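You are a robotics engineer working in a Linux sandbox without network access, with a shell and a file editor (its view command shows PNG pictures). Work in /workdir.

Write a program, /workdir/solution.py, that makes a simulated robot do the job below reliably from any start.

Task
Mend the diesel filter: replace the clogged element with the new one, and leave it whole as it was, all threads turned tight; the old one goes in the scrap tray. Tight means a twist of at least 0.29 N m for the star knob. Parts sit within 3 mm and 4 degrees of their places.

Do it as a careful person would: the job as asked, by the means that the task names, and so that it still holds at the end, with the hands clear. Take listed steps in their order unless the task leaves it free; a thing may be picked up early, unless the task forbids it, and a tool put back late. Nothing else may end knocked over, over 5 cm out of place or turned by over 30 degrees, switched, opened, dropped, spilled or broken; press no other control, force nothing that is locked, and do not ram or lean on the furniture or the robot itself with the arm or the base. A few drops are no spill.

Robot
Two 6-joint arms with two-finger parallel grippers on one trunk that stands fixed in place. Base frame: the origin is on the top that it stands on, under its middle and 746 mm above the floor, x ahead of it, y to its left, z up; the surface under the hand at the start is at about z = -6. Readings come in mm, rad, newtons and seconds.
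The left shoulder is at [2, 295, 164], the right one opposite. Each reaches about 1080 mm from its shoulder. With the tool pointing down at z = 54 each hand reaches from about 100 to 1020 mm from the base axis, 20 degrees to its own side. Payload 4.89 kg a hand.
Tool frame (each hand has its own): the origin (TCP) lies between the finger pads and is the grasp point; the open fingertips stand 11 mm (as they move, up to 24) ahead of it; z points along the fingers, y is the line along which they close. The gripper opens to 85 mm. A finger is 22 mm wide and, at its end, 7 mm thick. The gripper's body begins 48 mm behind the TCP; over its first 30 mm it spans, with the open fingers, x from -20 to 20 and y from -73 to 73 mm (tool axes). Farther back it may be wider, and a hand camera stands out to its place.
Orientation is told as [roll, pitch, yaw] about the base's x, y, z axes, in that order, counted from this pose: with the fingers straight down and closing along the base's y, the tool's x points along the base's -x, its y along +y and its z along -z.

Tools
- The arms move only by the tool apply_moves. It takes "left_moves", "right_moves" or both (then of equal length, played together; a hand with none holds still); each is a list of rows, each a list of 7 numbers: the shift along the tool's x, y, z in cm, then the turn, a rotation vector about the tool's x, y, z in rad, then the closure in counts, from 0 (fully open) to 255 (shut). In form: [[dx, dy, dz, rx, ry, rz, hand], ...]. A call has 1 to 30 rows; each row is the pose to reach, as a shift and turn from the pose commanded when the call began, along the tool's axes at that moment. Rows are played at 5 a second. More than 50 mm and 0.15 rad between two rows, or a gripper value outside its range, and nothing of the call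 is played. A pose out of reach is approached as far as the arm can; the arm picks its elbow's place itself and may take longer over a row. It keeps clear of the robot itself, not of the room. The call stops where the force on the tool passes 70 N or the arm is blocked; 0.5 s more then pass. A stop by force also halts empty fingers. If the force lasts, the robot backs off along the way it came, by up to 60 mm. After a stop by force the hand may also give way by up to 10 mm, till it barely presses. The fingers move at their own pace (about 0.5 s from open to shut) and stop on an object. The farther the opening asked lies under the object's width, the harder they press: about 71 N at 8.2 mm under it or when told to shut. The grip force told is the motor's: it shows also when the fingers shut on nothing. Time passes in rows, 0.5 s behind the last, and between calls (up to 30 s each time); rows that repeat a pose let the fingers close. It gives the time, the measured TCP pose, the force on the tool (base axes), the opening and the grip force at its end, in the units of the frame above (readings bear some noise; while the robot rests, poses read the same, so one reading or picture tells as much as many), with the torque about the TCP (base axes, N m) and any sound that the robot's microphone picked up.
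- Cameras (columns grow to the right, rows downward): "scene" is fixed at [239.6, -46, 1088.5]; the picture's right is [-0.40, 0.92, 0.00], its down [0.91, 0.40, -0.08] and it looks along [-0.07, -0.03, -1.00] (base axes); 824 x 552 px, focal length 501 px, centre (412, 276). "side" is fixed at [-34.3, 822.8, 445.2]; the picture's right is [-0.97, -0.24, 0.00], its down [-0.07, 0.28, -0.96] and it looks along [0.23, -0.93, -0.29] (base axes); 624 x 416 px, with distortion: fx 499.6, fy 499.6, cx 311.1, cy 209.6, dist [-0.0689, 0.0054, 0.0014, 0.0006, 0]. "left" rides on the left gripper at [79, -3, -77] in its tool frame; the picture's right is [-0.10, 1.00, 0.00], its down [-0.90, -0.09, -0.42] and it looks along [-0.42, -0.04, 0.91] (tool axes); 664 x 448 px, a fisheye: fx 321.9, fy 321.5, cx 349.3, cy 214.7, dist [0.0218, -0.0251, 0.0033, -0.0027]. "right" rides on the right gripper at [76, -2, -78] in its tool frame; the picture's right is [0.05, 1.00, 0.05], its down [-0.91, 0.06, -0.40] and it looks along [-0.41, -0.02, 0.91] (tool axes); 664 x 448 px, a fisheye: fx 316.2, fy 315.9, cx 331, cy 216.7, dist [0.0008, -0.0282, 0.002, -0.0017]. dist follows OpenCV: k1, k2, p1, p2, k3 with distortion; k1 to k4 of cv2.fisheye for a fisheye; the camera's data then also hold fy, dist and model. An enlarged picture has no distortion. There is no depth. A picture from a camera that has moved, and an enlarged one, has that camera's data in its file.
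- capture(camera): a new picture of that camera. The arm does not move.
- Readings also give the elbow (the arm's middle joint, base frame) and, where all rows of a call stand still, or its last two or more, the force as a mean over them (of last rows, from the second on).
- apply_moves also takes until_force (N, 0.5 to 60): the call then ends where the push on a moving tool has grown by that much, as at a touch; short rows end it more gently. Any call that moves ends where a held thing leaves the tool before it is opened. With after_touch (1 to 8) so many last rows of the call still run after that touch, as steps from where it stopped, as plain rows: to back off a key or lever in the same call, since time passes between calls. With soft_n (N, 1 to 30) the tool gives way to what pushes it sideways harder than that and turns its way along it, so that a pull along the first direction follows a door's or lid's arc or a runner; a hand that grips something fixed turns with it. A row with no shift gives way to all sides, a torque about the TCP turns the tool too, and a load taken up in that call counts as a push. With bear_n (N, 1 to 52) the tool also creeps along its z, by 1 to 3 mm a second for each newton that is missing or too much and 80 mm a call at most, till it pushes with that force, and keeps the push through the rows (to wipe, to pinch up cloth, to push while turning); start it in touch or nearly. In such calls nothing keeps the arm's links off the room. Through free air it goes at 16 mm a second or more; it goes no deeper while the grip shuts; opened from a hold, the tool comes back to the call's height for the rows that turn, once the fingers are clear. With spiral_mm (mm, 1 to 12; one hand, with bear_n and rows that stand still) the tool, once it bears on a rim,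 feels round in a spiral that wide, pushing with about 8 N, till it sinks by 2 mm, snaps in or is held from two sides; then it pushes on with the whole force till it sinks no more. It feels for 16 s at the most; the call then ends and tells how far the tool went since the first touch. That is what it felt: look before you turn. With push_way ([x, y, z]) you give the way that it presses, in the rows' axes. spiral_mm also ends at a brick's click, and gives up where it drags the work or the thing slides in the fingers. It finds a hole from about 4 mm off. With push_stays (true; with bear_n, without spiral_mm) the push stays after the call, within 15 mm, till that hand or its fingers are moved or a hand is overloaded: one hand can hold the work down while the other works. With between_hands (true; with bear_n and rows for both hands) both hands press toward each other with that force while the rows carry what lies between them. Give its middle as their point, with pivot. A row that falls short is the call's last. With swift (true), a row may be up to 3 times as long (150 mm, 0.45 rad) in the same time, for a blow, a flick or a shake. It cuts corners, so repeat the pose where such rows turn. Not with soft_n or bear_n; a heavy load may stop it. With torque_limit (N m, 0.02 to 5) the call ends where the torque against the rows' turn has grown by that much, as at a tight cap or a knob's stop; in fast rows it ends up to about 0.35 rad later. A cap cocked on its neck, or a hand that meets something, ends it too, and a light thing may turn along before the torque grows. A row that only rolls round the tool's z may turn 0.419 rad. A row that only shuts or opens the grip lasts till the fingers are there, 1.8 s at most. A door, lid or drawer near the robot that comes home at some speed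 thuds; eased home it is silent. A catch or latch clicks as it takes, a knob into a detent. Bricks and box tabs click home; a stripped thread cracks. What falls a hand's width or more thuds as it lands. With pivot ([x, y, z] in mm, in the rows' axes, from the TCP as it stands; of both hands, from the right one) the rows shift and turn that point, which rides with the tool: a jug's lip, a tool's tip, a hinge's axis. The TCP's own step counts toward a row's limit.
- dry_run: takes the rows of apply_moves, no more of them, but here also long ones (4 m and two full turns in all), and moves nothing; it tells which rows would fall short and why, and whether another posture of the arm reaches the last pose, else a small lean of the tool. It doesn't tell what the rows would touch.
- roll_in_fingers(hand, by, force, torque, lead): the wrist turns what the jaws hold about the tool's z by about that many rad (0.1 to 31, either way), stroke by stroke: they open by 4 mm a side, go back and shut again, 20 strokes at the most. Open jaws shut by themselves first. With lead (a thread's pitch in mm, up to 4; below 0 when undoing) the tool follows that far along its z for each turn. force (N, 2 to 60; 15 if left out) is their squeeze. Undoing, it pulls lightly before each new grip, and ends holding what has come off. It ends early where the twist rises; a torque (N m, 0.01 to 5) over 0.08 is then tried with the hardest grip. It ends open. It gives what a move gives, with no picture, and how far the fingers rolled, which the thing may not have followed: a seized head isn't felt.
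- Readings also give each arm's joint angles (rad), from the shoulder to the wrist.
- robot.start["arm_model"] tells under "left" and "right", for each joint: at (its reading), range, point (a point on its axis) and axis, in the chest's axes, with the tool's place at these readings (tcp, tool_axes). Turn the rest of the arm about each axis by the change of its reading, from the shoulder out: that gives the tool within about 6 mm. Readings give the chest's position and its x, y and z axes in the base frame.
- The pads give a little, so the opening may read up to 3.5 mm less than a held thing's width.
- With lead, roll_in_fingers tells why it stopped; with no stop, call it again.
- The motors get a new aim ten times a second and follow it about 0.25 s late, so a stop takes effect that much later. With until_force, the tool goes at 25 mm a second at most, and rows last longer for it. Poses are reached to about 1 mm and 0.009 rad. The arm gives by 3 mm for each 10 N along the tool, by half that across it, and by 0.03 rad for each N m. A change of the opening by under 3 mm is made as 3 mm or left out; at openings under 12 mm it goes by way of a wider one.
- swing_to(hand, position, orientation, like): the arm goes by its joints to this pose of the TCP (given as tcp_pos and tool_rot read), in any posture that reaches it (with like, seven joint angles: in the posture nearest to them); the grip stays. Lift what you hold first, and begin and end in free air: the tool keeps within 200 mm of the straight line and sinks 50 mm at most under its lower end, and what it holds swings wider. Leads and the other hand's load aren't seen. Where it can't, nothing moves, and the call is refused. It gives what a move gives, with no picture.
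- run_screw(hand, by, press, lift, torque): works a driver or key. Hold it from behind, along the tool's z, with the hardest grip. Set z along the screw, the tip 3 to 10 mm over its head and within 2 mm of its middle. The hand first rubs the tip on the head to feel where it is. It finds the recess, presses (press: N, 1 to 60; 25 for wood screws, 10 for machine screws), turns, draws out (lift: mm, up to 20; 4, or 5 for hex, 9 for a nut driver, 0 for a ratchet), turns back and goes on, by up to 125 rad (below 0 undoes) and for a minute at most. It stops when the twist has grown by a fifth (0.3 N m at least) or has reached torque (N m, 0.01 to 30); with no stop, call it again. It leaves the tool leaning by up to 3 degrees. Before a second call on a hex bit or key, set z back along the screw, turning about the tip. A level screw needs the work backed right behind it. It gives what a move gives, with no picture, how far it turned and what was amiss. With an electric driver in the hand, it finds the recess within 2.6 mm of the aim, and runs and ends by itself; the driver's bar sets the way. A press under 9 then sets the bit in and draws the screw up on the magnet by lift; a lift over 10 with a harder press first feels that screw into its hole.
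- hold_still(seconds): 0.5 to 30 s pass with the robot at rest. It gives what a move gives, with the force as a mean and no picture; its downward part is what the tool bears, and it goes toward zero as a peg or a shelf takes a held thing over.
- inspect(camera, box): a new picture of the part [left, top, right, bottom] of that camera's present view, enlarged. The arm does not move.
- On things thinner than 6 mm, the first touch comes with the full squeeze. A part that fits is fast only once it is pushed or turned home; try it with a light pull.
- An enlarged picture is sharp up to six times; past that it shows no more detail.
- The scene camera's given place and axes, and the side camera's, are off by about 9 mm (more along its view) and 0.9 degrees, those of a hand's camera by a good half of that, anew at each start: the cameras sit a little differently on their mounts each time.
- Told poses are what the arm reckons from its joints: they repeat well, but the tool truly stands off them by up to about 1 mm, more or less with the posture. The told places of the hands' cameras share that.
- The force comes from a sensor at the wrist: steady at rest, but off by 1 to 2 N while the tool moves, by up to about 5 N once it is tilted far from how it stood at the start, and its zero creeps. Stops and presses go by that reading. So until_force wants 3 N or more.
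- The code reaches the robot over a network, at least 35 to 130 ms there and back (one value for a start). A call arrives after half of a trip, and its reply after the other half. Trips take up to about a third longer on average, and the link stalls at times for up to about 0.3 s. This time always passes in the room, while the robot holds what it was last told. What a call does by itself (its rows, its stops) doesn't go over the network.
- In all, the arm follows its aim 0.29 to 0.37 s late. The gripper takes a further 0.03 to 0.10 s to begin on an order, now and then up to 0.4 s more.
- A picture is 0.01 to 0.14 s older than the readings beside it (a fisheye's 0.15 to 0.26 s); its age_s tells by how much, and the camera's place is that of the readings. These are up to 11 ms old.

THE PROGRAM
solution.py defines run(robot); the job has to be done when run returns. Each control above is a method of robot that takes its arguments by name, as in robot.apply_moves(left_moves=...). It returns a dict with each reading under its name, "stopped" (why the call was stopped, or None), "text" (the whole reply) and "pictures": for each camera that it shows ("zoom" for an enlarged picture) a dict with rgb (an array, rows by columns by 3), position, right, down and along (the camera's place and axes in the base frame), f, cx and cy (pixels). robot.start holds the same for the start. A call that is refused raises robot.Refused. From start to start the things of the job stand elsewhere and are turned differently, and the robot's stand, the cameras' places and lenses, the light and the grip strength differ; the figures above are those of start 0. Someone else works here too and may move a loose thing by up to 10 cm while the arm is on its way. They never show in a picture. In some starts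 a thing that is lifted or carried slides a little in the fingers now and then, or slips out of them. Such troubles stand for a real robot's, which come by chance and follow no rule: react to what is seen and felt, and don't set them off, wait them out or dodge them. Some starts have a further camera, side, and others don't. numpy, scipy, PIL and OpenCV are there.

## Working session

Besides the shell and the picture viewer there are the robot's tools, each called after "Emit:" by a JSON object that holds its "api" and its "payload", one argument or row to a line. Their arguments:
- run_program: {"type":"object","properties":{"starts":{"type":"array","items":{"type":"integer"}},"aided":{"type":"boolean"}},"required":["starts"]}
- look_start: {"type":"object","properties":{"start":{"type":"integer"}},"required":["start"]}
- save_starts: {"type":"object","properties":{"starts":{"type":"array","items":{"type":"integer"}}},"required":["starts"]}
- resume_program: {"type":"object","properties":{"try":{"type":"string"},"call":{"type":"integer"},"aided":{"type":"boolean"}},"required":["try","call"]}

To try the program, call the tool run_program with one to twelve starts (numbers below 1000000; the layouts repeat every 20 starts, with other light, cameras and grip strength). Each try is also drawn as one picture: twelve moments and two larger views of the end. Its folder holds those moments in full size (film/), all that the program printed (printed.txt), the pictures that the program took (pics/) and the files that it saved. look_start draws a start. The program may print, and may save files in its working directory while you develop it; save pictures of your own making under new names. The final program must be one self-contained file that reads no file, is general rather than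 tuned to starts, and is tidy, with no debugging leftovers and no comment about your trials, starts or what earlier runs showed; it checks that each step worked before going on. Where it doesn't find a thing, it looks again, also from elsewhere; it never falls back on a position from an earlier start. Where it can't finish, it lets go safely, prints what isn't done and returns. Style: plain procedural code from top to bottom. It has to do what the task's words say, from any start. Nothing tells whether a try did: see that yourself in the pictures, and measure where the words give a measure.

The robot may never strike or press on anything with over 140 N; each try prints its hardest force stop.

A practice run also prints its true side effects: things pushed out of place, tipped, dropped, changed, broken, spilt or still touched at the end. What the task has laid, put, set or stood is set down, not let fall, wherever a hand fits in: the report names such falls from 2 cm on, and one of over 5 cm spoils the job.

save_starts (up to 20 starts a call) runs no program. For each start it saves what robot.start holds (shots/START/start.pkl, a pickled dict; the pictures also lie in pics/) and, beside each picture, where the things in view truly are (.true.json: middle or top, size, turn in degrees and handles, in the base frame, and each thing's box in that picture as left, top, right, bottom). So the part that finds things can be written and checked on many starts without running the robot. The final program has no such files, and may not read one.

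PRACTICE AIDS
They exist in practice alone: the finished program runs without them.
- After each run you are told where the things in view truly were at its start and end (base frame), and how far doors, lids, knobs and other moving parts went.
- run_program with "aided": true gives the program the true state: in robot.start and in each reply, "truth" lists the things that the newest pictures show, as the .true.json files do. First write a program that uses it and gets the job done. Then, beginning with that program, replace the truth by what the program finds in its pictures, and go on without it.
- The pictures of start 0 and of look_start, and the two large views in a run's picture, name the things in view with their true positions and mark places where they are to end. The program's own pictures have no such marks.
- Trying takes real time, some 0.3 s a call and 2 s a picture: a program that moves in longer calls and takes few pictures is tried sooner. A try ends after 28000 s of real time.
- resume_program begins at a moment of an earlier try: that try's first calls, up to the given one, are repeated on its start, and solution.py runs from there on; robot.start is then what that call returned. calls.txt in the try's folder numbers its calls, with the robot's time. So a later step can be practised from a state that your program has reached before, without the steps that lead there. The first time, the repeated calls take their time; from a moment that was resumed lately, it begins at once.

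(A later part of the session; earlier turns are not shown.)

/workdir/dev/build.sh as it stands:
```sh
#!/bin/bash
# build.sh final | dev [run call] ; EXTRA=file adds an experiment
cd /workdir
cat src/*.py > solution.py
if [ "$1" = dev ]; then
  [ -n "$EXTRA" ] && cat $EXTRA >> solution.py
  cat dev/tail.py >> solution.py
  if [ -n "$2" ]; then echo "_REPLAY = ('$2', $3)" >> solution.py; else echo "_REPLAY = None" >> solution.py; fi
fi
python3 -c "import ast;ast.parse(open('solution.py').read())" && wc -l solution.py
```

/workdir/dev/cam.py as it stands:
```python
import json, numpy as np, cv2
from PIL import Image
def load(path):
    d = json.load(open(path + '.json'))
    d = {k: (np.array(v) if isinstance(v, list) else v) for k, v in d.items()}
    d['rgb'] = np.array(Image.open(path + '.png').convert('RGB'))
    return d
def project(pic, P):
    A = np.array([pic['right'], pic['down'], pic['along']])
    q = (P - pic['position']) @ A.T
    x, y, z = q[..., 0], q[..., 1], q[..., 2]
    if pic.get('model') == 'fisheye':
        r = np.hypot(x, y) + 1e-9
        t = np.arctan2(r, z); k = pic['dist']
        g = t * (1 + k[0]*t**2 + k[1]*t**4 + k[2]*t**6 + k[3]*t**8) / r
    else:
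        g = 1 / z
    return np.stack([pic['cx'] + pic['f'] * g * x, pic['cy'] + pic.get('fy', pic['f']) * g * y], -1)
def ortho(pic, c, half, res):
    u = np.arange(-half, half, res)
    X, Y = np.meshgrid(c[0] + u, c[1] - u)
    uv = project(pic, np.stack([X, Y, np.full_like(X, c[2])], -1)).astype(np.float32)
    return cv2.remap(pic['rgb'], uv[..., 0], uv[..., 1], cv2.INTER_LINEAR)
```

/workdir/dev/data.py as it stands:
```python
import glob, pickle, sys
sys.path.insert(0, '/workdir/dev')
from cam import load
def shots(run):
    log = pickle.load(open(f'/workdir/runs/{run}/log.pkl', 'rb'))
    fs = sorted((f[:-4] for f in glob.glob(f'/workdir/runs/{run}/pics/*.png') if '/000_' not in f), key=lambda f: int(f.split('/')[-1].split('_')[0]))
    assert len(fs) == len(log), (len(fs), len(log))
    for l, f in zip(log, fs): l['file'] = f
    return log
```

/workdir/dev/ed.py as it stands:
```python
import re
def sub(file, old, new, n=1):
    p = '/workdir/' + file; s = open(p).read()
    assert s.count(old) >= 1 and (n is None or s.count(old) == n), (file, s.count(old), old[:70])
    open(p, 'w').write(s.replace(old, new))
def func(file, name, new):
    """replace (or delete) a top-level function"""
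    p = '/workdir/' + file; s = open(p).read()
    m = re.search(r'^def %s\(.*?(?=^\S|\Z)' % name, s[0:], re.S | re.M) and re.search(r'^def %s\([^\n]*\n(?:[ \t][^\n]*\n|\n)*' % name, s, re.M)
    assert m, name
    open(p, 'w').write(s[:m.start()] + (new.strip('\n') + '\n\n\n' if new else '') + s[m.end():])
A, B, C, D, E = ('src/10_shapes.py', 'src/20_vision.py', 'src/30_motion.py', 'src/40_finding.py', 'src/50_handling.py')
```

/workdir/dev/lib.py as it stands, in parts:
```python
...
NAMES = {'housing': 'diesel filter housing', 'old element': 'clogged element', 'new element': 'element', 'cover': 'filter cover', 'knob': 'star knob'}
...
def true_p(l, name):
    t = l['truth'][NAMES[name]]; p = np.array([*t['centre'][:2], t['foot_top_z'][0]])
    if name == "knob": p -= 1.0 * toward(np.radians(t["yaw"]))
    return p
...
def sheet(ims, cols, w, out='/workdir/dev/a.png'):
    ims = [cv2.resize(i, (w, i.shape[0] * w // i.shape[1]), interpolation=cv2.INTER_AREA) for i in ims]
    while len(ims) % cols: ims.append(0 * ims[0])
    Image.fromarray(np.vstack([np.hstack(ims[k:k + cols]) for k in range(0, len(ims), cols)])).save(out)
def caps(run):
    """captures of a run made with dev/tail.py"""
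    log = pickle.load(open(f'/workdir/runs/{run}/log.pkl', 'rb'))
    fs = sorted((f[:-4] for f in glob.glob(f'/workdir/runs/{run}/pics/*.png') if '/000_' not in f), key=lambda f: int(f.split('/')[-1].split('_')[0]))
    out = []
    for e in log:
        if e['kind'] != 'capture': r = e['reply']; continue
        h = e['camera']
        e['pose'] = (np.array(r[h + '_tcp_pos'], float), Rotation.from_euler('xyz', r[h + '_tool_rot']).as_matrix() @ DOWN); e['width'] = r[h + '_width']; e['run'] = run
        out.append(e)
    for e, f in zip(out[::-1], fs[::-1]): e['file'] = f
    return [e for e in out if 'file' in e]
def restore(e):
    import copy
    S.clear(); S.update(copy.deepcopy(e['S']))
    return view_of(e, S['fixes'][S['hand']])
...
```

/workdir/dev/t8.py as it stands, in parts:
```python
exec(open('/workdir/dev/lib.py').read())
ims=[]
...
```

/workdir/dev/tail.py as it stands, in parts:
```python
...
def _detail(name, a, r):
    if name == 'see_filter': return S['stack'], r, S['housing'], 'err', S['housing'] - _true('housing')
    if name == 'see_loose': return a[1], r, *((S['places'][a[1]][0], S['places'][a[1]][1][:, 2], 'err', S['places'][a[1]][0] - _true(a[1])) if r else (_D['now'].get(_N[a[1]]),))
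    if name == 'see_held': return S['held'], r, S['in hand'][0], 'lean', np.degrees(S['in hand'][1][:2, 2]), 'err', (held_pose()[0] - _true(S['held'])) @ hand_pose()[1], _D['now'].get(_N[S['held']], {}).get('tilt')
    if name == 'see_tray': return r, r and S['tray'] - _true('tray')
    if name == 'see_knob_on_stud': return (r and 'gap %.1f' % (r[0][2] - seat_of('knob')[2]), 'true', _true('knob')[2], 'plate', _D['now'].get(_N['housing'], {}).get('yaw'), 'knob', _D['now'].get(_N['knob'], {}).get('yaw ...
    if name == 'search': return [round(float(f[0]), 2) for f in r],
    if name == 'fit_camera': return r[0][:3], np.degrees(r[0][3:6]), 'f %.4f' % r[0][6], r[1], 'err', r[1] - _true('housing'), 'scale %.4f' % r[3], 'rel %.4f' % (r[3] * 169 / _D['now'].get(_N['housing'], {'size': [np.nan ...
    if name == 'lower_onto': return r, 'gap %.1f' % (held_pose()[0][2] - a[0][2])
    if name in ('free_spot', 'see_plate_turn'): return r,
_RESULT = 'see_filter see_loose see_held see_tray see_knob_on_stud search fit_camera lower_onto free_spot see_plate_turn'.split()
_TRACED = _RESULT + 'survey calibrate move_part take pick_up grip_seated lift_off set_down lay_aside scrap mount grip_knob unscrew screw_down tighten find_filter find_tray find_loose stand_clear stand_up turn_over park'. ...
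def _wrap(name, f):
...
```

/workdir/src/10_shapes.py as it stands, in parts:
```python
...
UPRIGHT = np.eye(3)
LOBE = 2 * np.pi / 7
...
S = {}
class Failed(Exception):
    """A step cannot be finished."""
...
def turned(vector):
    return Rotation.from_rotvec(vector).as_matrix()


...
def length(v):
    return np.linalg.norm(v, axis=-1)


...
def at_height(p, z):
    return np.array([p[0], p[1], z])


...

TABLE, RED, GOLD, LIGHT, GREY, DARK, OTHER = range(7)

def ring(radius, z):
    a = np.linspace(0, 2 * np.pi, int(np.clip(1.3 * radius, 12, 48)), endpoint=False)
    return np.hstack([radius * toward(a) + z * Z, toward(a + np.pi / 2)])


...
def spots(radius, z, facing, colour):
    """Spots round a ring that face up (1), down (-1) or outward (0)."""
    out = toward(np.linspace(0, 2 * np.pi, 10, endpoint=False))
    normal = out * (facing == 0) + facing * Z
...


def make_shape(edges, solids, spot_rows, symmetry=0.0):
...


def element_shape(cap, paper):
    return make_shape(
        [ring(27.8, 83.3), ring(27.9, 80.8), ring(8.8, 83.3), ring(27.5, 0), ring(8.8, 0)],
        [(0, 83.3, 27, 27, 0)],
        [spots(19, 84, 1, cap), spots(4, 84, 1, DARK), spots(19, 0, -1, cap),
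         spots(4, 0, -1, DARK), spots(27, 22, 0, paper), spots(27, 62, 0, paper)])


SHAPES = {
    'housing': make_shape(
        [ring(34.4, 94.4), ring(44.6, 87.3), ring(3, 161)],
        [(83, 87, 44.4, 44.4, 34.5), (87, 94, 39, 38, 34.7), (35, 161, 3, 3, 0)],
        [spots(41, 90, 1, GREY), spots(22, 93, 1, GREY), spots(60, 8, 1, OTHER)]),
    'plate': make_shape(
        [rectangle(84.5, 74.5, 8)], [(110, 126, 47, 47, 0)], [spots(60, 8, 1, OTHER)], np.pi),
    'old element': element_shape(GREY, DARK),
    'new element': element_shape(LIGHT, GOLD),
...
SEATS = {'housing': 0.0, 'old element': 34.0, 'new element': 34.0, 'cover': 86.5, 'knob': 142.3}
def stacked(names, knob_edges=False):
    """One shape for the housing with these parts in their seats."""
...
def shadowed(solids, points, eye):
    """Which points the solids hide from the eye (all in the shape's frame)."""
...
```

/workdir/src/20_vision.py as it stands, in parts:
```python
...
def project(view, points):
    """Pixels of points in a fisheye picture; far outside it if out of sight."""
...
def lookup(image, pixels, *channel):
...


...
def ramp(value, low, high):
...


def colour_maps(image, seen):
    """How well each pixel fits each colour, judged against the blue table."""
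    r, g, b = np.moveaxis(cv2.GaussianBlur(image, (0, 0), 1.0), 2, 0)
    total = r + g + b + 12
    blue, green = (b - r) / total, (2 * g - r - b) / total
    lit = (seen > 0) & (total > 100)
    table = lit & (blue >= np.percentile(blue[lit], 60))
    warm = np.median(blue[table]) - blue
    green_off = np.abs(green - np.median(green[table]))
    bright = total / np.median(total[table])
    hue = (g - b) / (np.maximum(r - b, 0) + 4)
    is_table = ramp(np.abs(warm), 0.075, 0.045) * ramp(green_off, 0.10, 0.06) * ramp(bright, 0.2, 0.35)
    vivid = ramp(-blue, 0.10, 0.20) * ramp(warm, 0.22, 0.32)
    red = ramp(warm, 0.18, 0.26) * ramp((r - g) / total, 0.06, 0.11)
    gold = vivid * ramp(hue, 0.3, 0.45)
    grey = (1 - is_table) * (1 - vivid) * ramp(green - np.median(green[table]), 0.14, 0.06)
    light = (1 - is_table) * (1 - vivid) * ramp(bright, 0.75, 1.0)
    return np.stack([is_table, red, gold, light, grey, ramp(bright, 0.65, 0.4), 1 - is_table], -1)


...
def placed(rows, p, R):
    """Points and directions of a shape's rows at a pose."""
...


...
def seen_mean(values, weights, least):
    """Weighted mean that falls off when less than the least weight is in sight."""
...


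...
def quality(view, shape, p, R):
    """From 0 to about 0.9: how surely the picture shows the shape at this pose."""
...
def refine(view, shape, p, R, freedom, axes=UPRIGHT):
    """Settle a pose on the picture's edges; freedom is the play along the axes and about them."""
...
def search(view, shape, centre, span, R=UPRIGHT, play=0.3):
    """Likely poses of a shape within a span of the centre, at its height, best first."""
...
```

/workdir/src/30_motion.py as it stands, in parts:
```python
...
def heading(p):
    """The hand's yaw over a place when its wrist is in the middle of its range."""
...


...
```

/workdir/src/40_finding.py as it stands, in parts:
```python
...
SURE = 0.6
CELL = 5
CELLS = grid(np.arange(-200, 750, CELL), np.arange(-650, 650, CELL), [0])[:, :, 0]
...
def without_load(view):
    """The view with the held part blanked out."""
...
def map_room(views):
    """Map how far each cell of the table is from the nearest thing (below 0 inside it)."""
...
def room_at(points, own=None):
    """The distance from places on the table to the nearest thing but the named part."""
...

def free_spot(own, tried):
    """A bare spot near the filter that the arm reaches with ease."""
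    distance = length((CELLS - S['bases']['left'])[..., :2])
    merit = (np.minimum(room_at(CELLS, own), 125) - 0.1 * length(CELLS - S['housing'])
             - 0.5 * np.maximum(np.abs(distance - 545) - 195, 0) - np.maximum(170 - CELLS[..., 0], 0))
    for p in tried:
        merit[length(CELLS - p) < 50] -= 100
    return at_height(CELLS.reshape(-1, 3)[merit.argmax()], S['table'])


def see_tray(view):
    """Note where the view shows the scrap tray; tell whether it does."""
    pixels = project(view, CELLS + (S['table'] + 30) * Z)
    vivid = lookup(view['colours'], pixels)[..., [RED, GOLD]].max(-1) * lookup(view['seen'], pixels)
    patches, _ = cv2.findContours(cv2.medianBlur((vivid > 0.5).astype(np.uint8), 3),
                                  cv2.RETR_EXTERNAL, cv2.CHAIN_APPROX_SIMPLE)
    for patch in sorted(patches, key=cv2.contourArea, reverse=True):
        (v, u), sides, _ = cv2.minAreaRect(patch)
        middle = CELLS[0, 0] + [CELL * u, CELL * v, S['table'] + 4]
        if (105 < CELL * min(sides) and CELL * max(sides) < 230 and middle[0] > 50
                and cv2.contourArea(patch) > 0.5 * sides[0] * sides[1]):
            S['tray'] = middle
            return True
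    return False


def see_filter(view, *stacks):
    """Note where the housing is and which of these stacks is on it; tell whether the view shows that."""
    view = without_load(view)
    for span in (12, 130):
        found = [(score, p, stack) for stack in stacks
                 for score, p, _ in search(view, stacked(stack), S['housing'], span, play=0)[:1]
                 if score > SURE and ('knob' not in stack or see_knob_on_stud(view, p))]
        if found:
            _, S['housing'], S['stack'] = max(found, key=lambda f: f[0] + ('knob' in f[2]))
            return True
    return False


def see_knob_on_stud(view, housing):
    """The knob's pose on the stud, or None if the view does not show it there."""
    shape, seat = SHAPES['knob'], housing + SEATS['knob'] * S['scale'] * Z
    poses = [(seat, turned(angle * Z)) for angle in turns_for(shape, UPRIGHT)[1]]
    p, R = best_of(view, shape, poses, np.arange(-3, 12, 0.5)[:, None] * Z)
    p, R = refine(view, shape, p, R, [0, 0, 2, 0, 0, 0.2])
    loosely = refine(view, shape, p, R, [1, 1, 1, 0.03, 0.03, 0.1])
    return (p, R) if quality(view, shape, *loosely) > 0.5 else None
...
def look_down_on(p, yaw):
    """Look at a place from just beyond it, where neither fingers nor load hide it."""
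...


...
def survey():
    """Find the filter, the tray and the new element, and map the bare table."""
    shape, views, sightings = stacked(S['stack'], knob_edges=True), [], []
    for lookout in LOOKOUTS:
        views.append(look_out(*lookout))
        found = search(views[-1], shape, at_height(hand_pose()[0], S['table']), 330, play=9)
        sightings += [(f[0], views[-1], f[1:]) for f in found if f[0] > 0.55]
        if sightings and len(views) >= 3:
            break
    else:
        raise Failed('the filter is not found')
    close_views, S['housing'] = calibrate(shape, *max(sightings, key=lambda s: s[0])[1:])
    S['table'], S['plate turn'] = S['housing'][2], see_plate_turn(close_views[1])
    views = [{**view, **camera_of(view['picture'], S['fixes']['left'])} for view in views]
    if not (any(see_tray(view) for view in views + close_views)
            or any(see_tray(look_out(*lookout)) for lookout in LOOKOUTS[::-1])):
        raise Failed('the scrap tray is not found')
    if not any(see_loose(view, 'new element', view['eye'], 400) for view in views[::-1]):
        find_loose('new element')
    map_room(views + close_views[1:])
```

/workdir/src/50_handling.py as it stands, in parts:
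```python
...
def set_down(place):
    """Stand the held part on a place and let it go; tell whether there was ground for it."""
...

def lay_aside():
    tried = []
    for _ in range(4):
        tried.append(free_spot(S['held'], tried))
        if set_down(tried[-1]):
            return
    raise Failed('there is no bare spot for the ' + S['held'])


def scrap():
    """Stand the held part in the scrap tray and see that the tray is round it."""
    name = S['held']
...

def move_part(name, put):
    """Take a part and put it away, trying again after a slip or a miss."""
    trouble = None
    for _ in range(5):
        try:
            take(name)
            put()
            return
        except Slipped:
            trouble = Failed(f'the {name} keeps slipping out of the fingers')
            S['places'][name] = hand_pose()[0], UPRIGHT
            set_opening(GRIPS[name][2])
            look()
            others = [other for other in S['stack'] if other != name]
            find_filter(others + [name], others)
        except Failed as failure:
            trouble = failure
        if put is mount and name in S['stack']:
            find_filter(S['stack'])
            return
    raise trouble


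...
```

```bash
cd /workdir && cat > dev/moved.py <<'E'
import pickle,sys,glob
for run in sorted(glob.glob('runs/'+sys.argv[1])):
    log=pickle.load(open(run+'/log.pkl','rb')); last={}; out=[]
    for e in log:
        for k,t in e.get('truth',{}).items():
            if k in ('diesel filter housing','element','filter cover','star knob','clogged element'): continue
            c=t.get('centre',t.get('top'))
            if k in last and max(abs(a-b) for a,b in zip(c,last[k][1]))>1.5: out.append((k,last[k],e['n'],c))
            last[k]=(e['n'],c)
    if out: print(run,out)
E
python3 dev/moved.py '01[01]*'; python3 - <<'E'
import pickle,numpy as np
s=pickle.load(open('/workdir/shots/0/start.pkl','rb'))
for k,v in s['arm_model']['left'].items(): print(k,np.round(v,2).tolist())
E
cat > dev/rooms.py <<'E'
exec(open('/workdir/dev/lib.py').read())
ims=[]
for run in sorted(glob.glob('/workdir/runs/'+sys.argv[1])):
    L=caps(run.split('/')[-1]); e=next(e for e in L if 'move_part' in e['label'])
    S.clear(); S.update(e['S']); S['room']=np.load(run+'/room.npy')
    im=np.repeat(np.clip(S['room']*1.5+60*(S['room']>0),0,255).astype(np.uint8)[...,None],3,2)
    im=cv2.resize(im,None,fx=2,fy=2)
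    px=lambda p:tuple(int(v) for v in ((p-CELLS[0,0])[1::-1]/CELL*2))
    for n in ('knob','cover'):
        S['places'][n]=(free_spot(n,[]),UPRIGHT)
    for n,(p,_) in S['places'].items(): cv2.circle(im,px(p),int(SHAPES[n]['radius']*.4),{'knob':(255,0,0),'cover':(0,0,255)}.get(n,(255,200,0)),-1)
    cv2.circle(im,px(S['housing']),18,(0,200,0),-1); cv2.circle(im,px(S['tray']),18,(255,100,0),-1)
    t=next(l['truth']['leaflet'] for l in L if 'leaflet' in l['truth'])
    box=np.array([[1,1,0],[1,-1,0],[-1,-1,0],[-1,1,0]])*t['size']/2@turned(np.radians(t['yaw'])*Z).T+t['centre']
    cv2.polylines(im,[np.array([px(b) for b in box])],True,(0,255,255),1)
    im=im[::-1,::-1].copy(); cv2.putText(im,run.split('start')[-1],(5,25),0,0.8,(255,255,0),2); ims.append(im)
sheet(ims,4,380)
E
timeout 200 python3 dev/rooms.py '01[01]*'
```

```text
runs/011_start33 [('leaflet', (110, [473.0, 105.0, 126.0]), 117, [492.0, 117.0, 126.0]), ('leaflet', (169, [492.0, 117.0, 126.0]), 173, [503.0, 110.0, 126.0])]
at [0.43, 0.04, 0.0, 1.5, 1.54, 1.57, 0.43]
range [[-2.97, 2.97], [-1.66, 1.95], [0.0, 0.0], [0.03, 2.86], [-1.15, 4.76], [-2.97, 2.97], [-3.05, 3.05]]
point [[60.0, 420.0, 0.0], [2.2, 294.7, 0.0], [2.2, 294.7, 0.0], [73.2, 406.2, 424.7], [429.1, 242.2, 434.9], [376.0, 126.8, 434.9], [466.7, 84.9, 334.9]]
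axis [[0.0, 0.0, -1.0], [0.42, 0.91, 0.0], [0.0, 0.0, 0.0], [0.42, 0.91, 0.0], [-0.42, -0.91, 0.0], [0.91, -0.42, -0.0], [0.0, 0.0, 1.0]]Traceback (most recent call last):
  File "<stdin>", line 3, in <module>
    return _wrapfunc(a, 'round', decimals=decimals, out=out)
    return _wrapit(obj, method, *args, **kwds)
    result = getattr(arr, method)(*args, **kwds)
numpy._core._exceptions._UFuncOutputCastingError: Cannot cast ufunc 'multiply' output from dtype('float64') to dtype('bool') with casting rule 'same_kind'
```

View /workdir/dev/a.png

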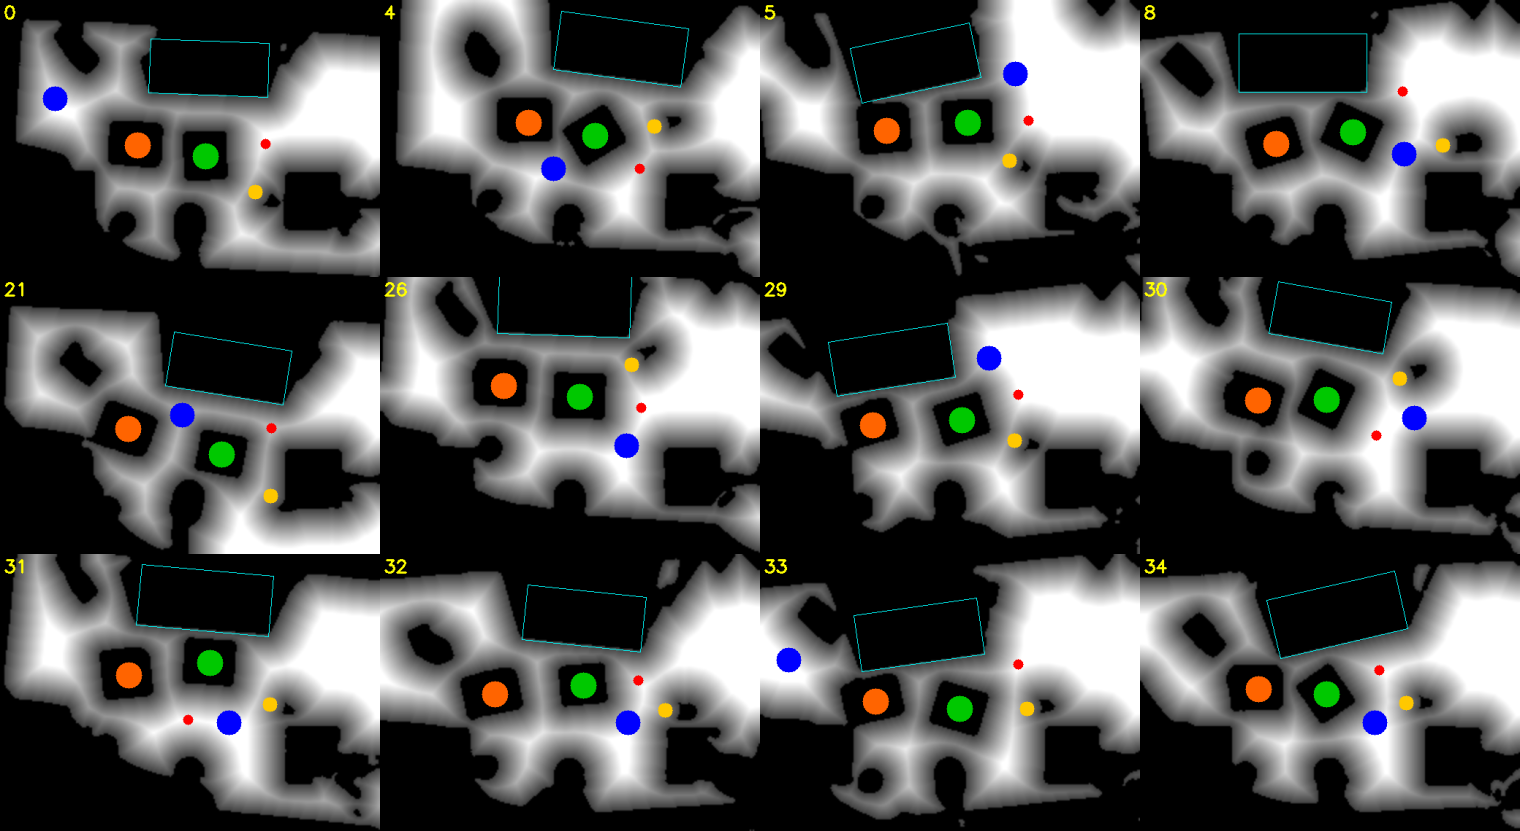

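```bash
cd /workdir && cat > dev/t1.py <<'E'
exec(open('/workdir/dev/lib.py').read())
from collections import defaultdict
res=defaultdict(list); caps_=defaultdict(list)
def part_shape(name):
    sh=dict(SHAPES[name]); 
    if 'element' in name:
        sh['edges']=sh['edges'][sh['edges'][:,2]>60]; sh['solids']=np.array([(64,83.3,27,27,0)],float); sh['spots']=sh['spots'][sh['spots'][:,2]>70]
    return sh
for run in sorted(glob.glob('/workdir/runs/01[01]*')):
    for e in caps(run.split('/')[-1]):
        if e['label'][-1:]!=['find_filter'] or NAMES['housing'] not in e['truth']: continue
        v=restore(e); h=true_p(e,'housing')
        st=[n for n in ('old element','new element','cover','knob') if NAMES[n] in e['truth'] and length(true_p(e,n)-h-SEATS[n]*S['scale']*Z)<10]
        top=st[-1] if st else '-'
        if top=='knob': continue
        v=without_load(v); row=[]
        for stack in ([],['old element'],['new element'],['new element','cover']):
            f=search(v,stacked(stack),at_height(h,S['table']),12,play=0)
            row.append(f[0][0] if f else 0)
        p=at_height(h,S['table'])
        res[top].append(row)
        if 'element' in top:
            pts=placed(spots(19,84,1,0),p+34*S['scale']*Z,UPRIGHT)[0]; px=project(v,pts)
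            tab=v['colours'][...,TABLE]>.9
            caps_[top].append([np.median(lookup(v['image'],px).sum(-1)+12)/np.median(v['image'][tab].sum(-1)+12),*np.median(lookup(v['image'],px),0)])
for k,r in res.items(): print(k,len(r),np.min(r,0),np.max(r,0))
for k,r in caps_.items(): print(k,np.sort(np.array(r)[:,0]))
E
timeout 500 python3 dev/t1.py
```

```text
cover 36 [0.28 0.26 0.19 0.79] [0.46 0.4  0.35 0.93]
old element 29 [0.96 0.85 0.83 0.37] [0.99 0.94 0.92 0.47]
- 13 [0.96 0.65 0.55 0.4 ] [0.98 0.73 0.65 0.53]
new element 22 [0.86 0.86 0.86 0.37] [0.97 0.96 0.96 0.52]
old element [0.59 0.6  0.6  0.6  0.61 0.61 0.62 0.62 0.62 0.62 0.62 0.62 0.62 0.63 0.63 0.64 0.64 0.66 0.69 0.7  0.7  0.72 0.73 0.73 0.75 0.75 0.78 0.82 0.83]
new element [1.24 1.27 1.27 1.29 1.33 1.34 1.46 1.46 1.51 1.54 1.64 1.64 1.7  1.71 1.72 1.78 1.83 1.89 2.03 2.04 2.09 2.14]
```

```bash
cd /workdir && cat > dev/e1.py <<'E'
exec(open('/workdir/dev/ed.py').read())
sub(A,"TABLE, RED, GOLD, LIGHT, GREY, DARK, OTHER = range(7)","TABLE, RED, GOLD, LIGHT, DULL, GREY, DARK, OTHER = range(8)")
func(A,'element_shape','''
def element_shape(cap, paper):
    ends = [spots(radius, z, facing, colour) for z, facing in ((84, 1), (0, -1))
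            for radius, colour in ((4, DARK), (14, cap), (23, cap))]
    return make_shape(
        [ring(27.8, 83.3), ring(27.9, 80.8), ring(8.8, 83.3), ring(27.5, 0), ring(8.8, 0)],
        [(0, 83.3, 27, 27, 0)], ends + [spots(27, z, 0, paper) for z in (15, 42, 68)])
''')
sub(A,"element_shape(GREY, DARK)","element_shape(DULL, DARK)")
func(A,'stacked','''
def stacked(names, shown=None):
    """One shape for the housing with these parts in their seats, of which some are looked for."""
    names = ['housing'] + names
    shown = shown or [name for name in names if name != 'knob']
    solids = np.vstack([SHAPES[n]['solids'] + SEATS[n] * np.array([1, 1, 0, 0, 0]) for n in names])
    edges = [SHAPES[n]['edges'] + [0, 0, SEATS[n], 0, 0, 0] for n in shown]
    rows = np.vstack([SHAPES[n]['spots'] + [0, 0, SEATS[n], 0, 0, 0, 0] for n in shown])
    in_sight = ~shadowed(solids, rows[:, :3] + 2 * rows[:, 3:6], 1000 * Z)
    return make_shape(edges, solids, [rows[in_sight]], LOBE if 'knob' in shown else 0.0)
''')
sub(B,"""    light = (1 - is_table) * (1 - vivid) * ramp(bright, 0.75, 1.0)
    return np.stack([is_table, red, gold, light, grey, ramp(bright, 0.65, 0.4), 1 - is_table], -1)""",
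"""    light = (1 - is_table) * (1 - vivid) * ramp(bright, 0.8, 1.05)
    dull, dark = (1 - is_table) * ramp(bright, 1.15, 0.9), ramp(bright, 0.65, 0.4)
    return np.stack([is_table, red, gold, light, dull, grey, dark, 1 - is_table], -1)""")
func(D,'see_filter','''
def see_filter(view, *stacks):
    """Note where the housing is and the first of these stacks seen on it; tell whether one is."""
    view = without_load(view)
    for span in (12, 130):
        for stack in stacks:
            for score, p, _ in search(view, stacked(stack), S['housing'], span, play=0)[:1]:
                if score > SURE and shows_top(view, stack, p):
                    S['housing'], S['stack'] = p, stack
                    return True
    return False


def shows_top(view, stack, housing):
    """Whether the view shows the uppermost part of a stack in its seat."""
    if 'knob' in stack:
        return bool(see_knob_on_stud(view, housing))
    shape = stacked(stack, stack[-1:])
    return quality(view, shape, *refine(view, shape, housing, UPRIGHT, [1, 1, 0.3, 0, 0, 0])) > SURE
''')
sub(D,"stacked(S['stack'], knob_edges=True)","stacked(S['stack'], ['housing', 'cover', 'knob'])")
func(D,'free_spot','''
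def free_spot(own, tried):
    """A bare spot in easy reach beside the filter, with nothing tall to pass on the way."""
    distance = length((CELLS - S['bases']['left'])[..., :2])
    way, ahead = length(CELLS - S['housing']), CELLS[..., 0]
    excess = [np.abs(distance - 545) - 195, way - 270, 170 - ahead, ahead - S['housing'][0] - 90]
    merit = np.minimum(room_at(CELLS, own), 125) - 0.1 * way - np.maximum(excess, 0).sum(0)
    for p in tried:
        merit[length(CELLS - p) < 50] -= 100
    return at_height(CELLS.reshape(-1, 3)[merit.argmax()], S['table'])
''')
E
python3 dev/e1.py; cat > dev/t1.py <<'E'
exec(open('/workdir/dev/lib.py').read())
from collections import defaultdict
res=defaultdict(list)
for run in sorted(glob.glob('/workdir/runs/01[01]*')):
    for e in caps(run.split('/')[-1]):
        if e['label'][-1:]!=['find_filter'] or NAMES['housing'] not in e['truth']: continue
        v=restore(e); h=true_p(e,'housing')
        st=[n for n in ('old element','new element','cover','knob') if NAMES[n] in e['truth'] and length(true_p(e,n)-h-SEATS[n]*S['scale']*Z)<10]
        top=st[-1] if st else '-'
        if top=='knob': continue
        v=without_load(v); row=[]
        for stack in ([],['old element'],['new element'],['new element','cover']):
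            f=search(v,stacked(stack),at_height(h,S['table']),12,play=0)
            sh=stacked(stack,stack[-1:])
            row.append(quality(v,sh,*refine(v,sh,f[0][1],UPRIGHT,[1,1,.3,0,0,0])) if f else 0)
        res[top].append(row)
for k,r in res.items(): print(k,len(r),np.min(r,0),np.max(r,0))
E
timeout 500 python3 dev/t1.py; timeout 200 python3 dev/rooms.py '01[01]*'
```

```text
cover 36 [0.29 0.28 0.   0.78] [0.53 0.48 0.13 0.93]
old element 29 [0.96 0.84 0.11 0.37] [0.99 0.9  0.42 0.47]
- 13 [0.96 0.37 0.   0.38] [0.98 0.48 0.08 0.5 ]
new element 22 [0.87 0.01 0.86 0.41] [0.97 0.34 0.98 0.53]
```

View /workdir/dev/a.png

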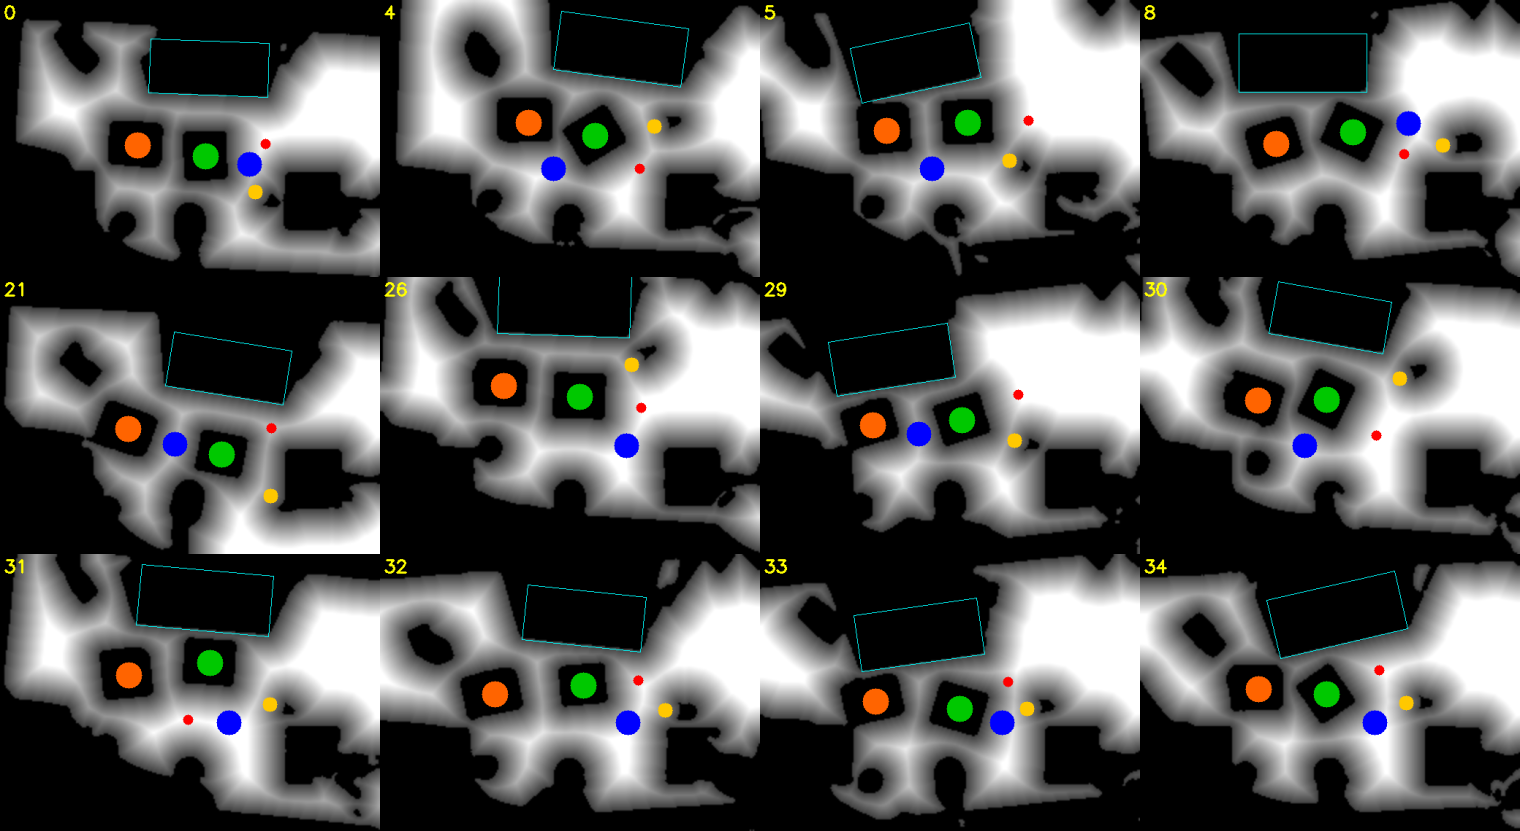

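```bash
cd /workdir && cat > dev/e1.py <<'E'
exec(open('/workdir/dev/ed.py').read())
sub(D,"""    map_room(views + close_views[1:])
""","""    map_room(views + close_views[1:])
    # The roomiest spot is kept for the cover.
    S['places']['cover'] = free_spot('cover', []), UPRIGHT
""")
sub(D,"def see_tray(view):",'''def is_bare(view, spot, radius):
    """Whether the view shows nothing but the table within a radius of a spot."""
    pixels = project(view, spot + np.vstack([ring(r, 0) for r in np.arange(5, radius, 5)])[:, :3])
    return seen_mean(lookup(view['colours'], pixels, OTHER) > 0.9, lookup(view['seen'], pixels), 1) < 0.1


def see_tray(view):''')
func(E,'lay_aside','''
def lay_aside():
    name, tried = S['held'], []
    for _ in range(6):
        spot = free_spot(name, tried)
        tried.append(spot)
        view = without_load(look_down_on(spot, heading(spot)))
        if is_bare(view, spot, SHAPES[name]['radius'] + 10) and set_down(spot):
            return
    raise Failed(f'there is no bare spot for the {name}')
''')
sub('dev/tail.py',"if name in ('free_spot', 'see_plate_turn'): return r,","if name in ('free_spot', 'see_plate_turn', 'is_bare'): return r,")
sub('dev/tail.py',"free_spot see_plate_turn'.split()","free_spot see_plate_turn is_bare'.split()")
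E
python3 dev/e1.py; dev/build.sh dev
```

```text
1270 solution.py
```

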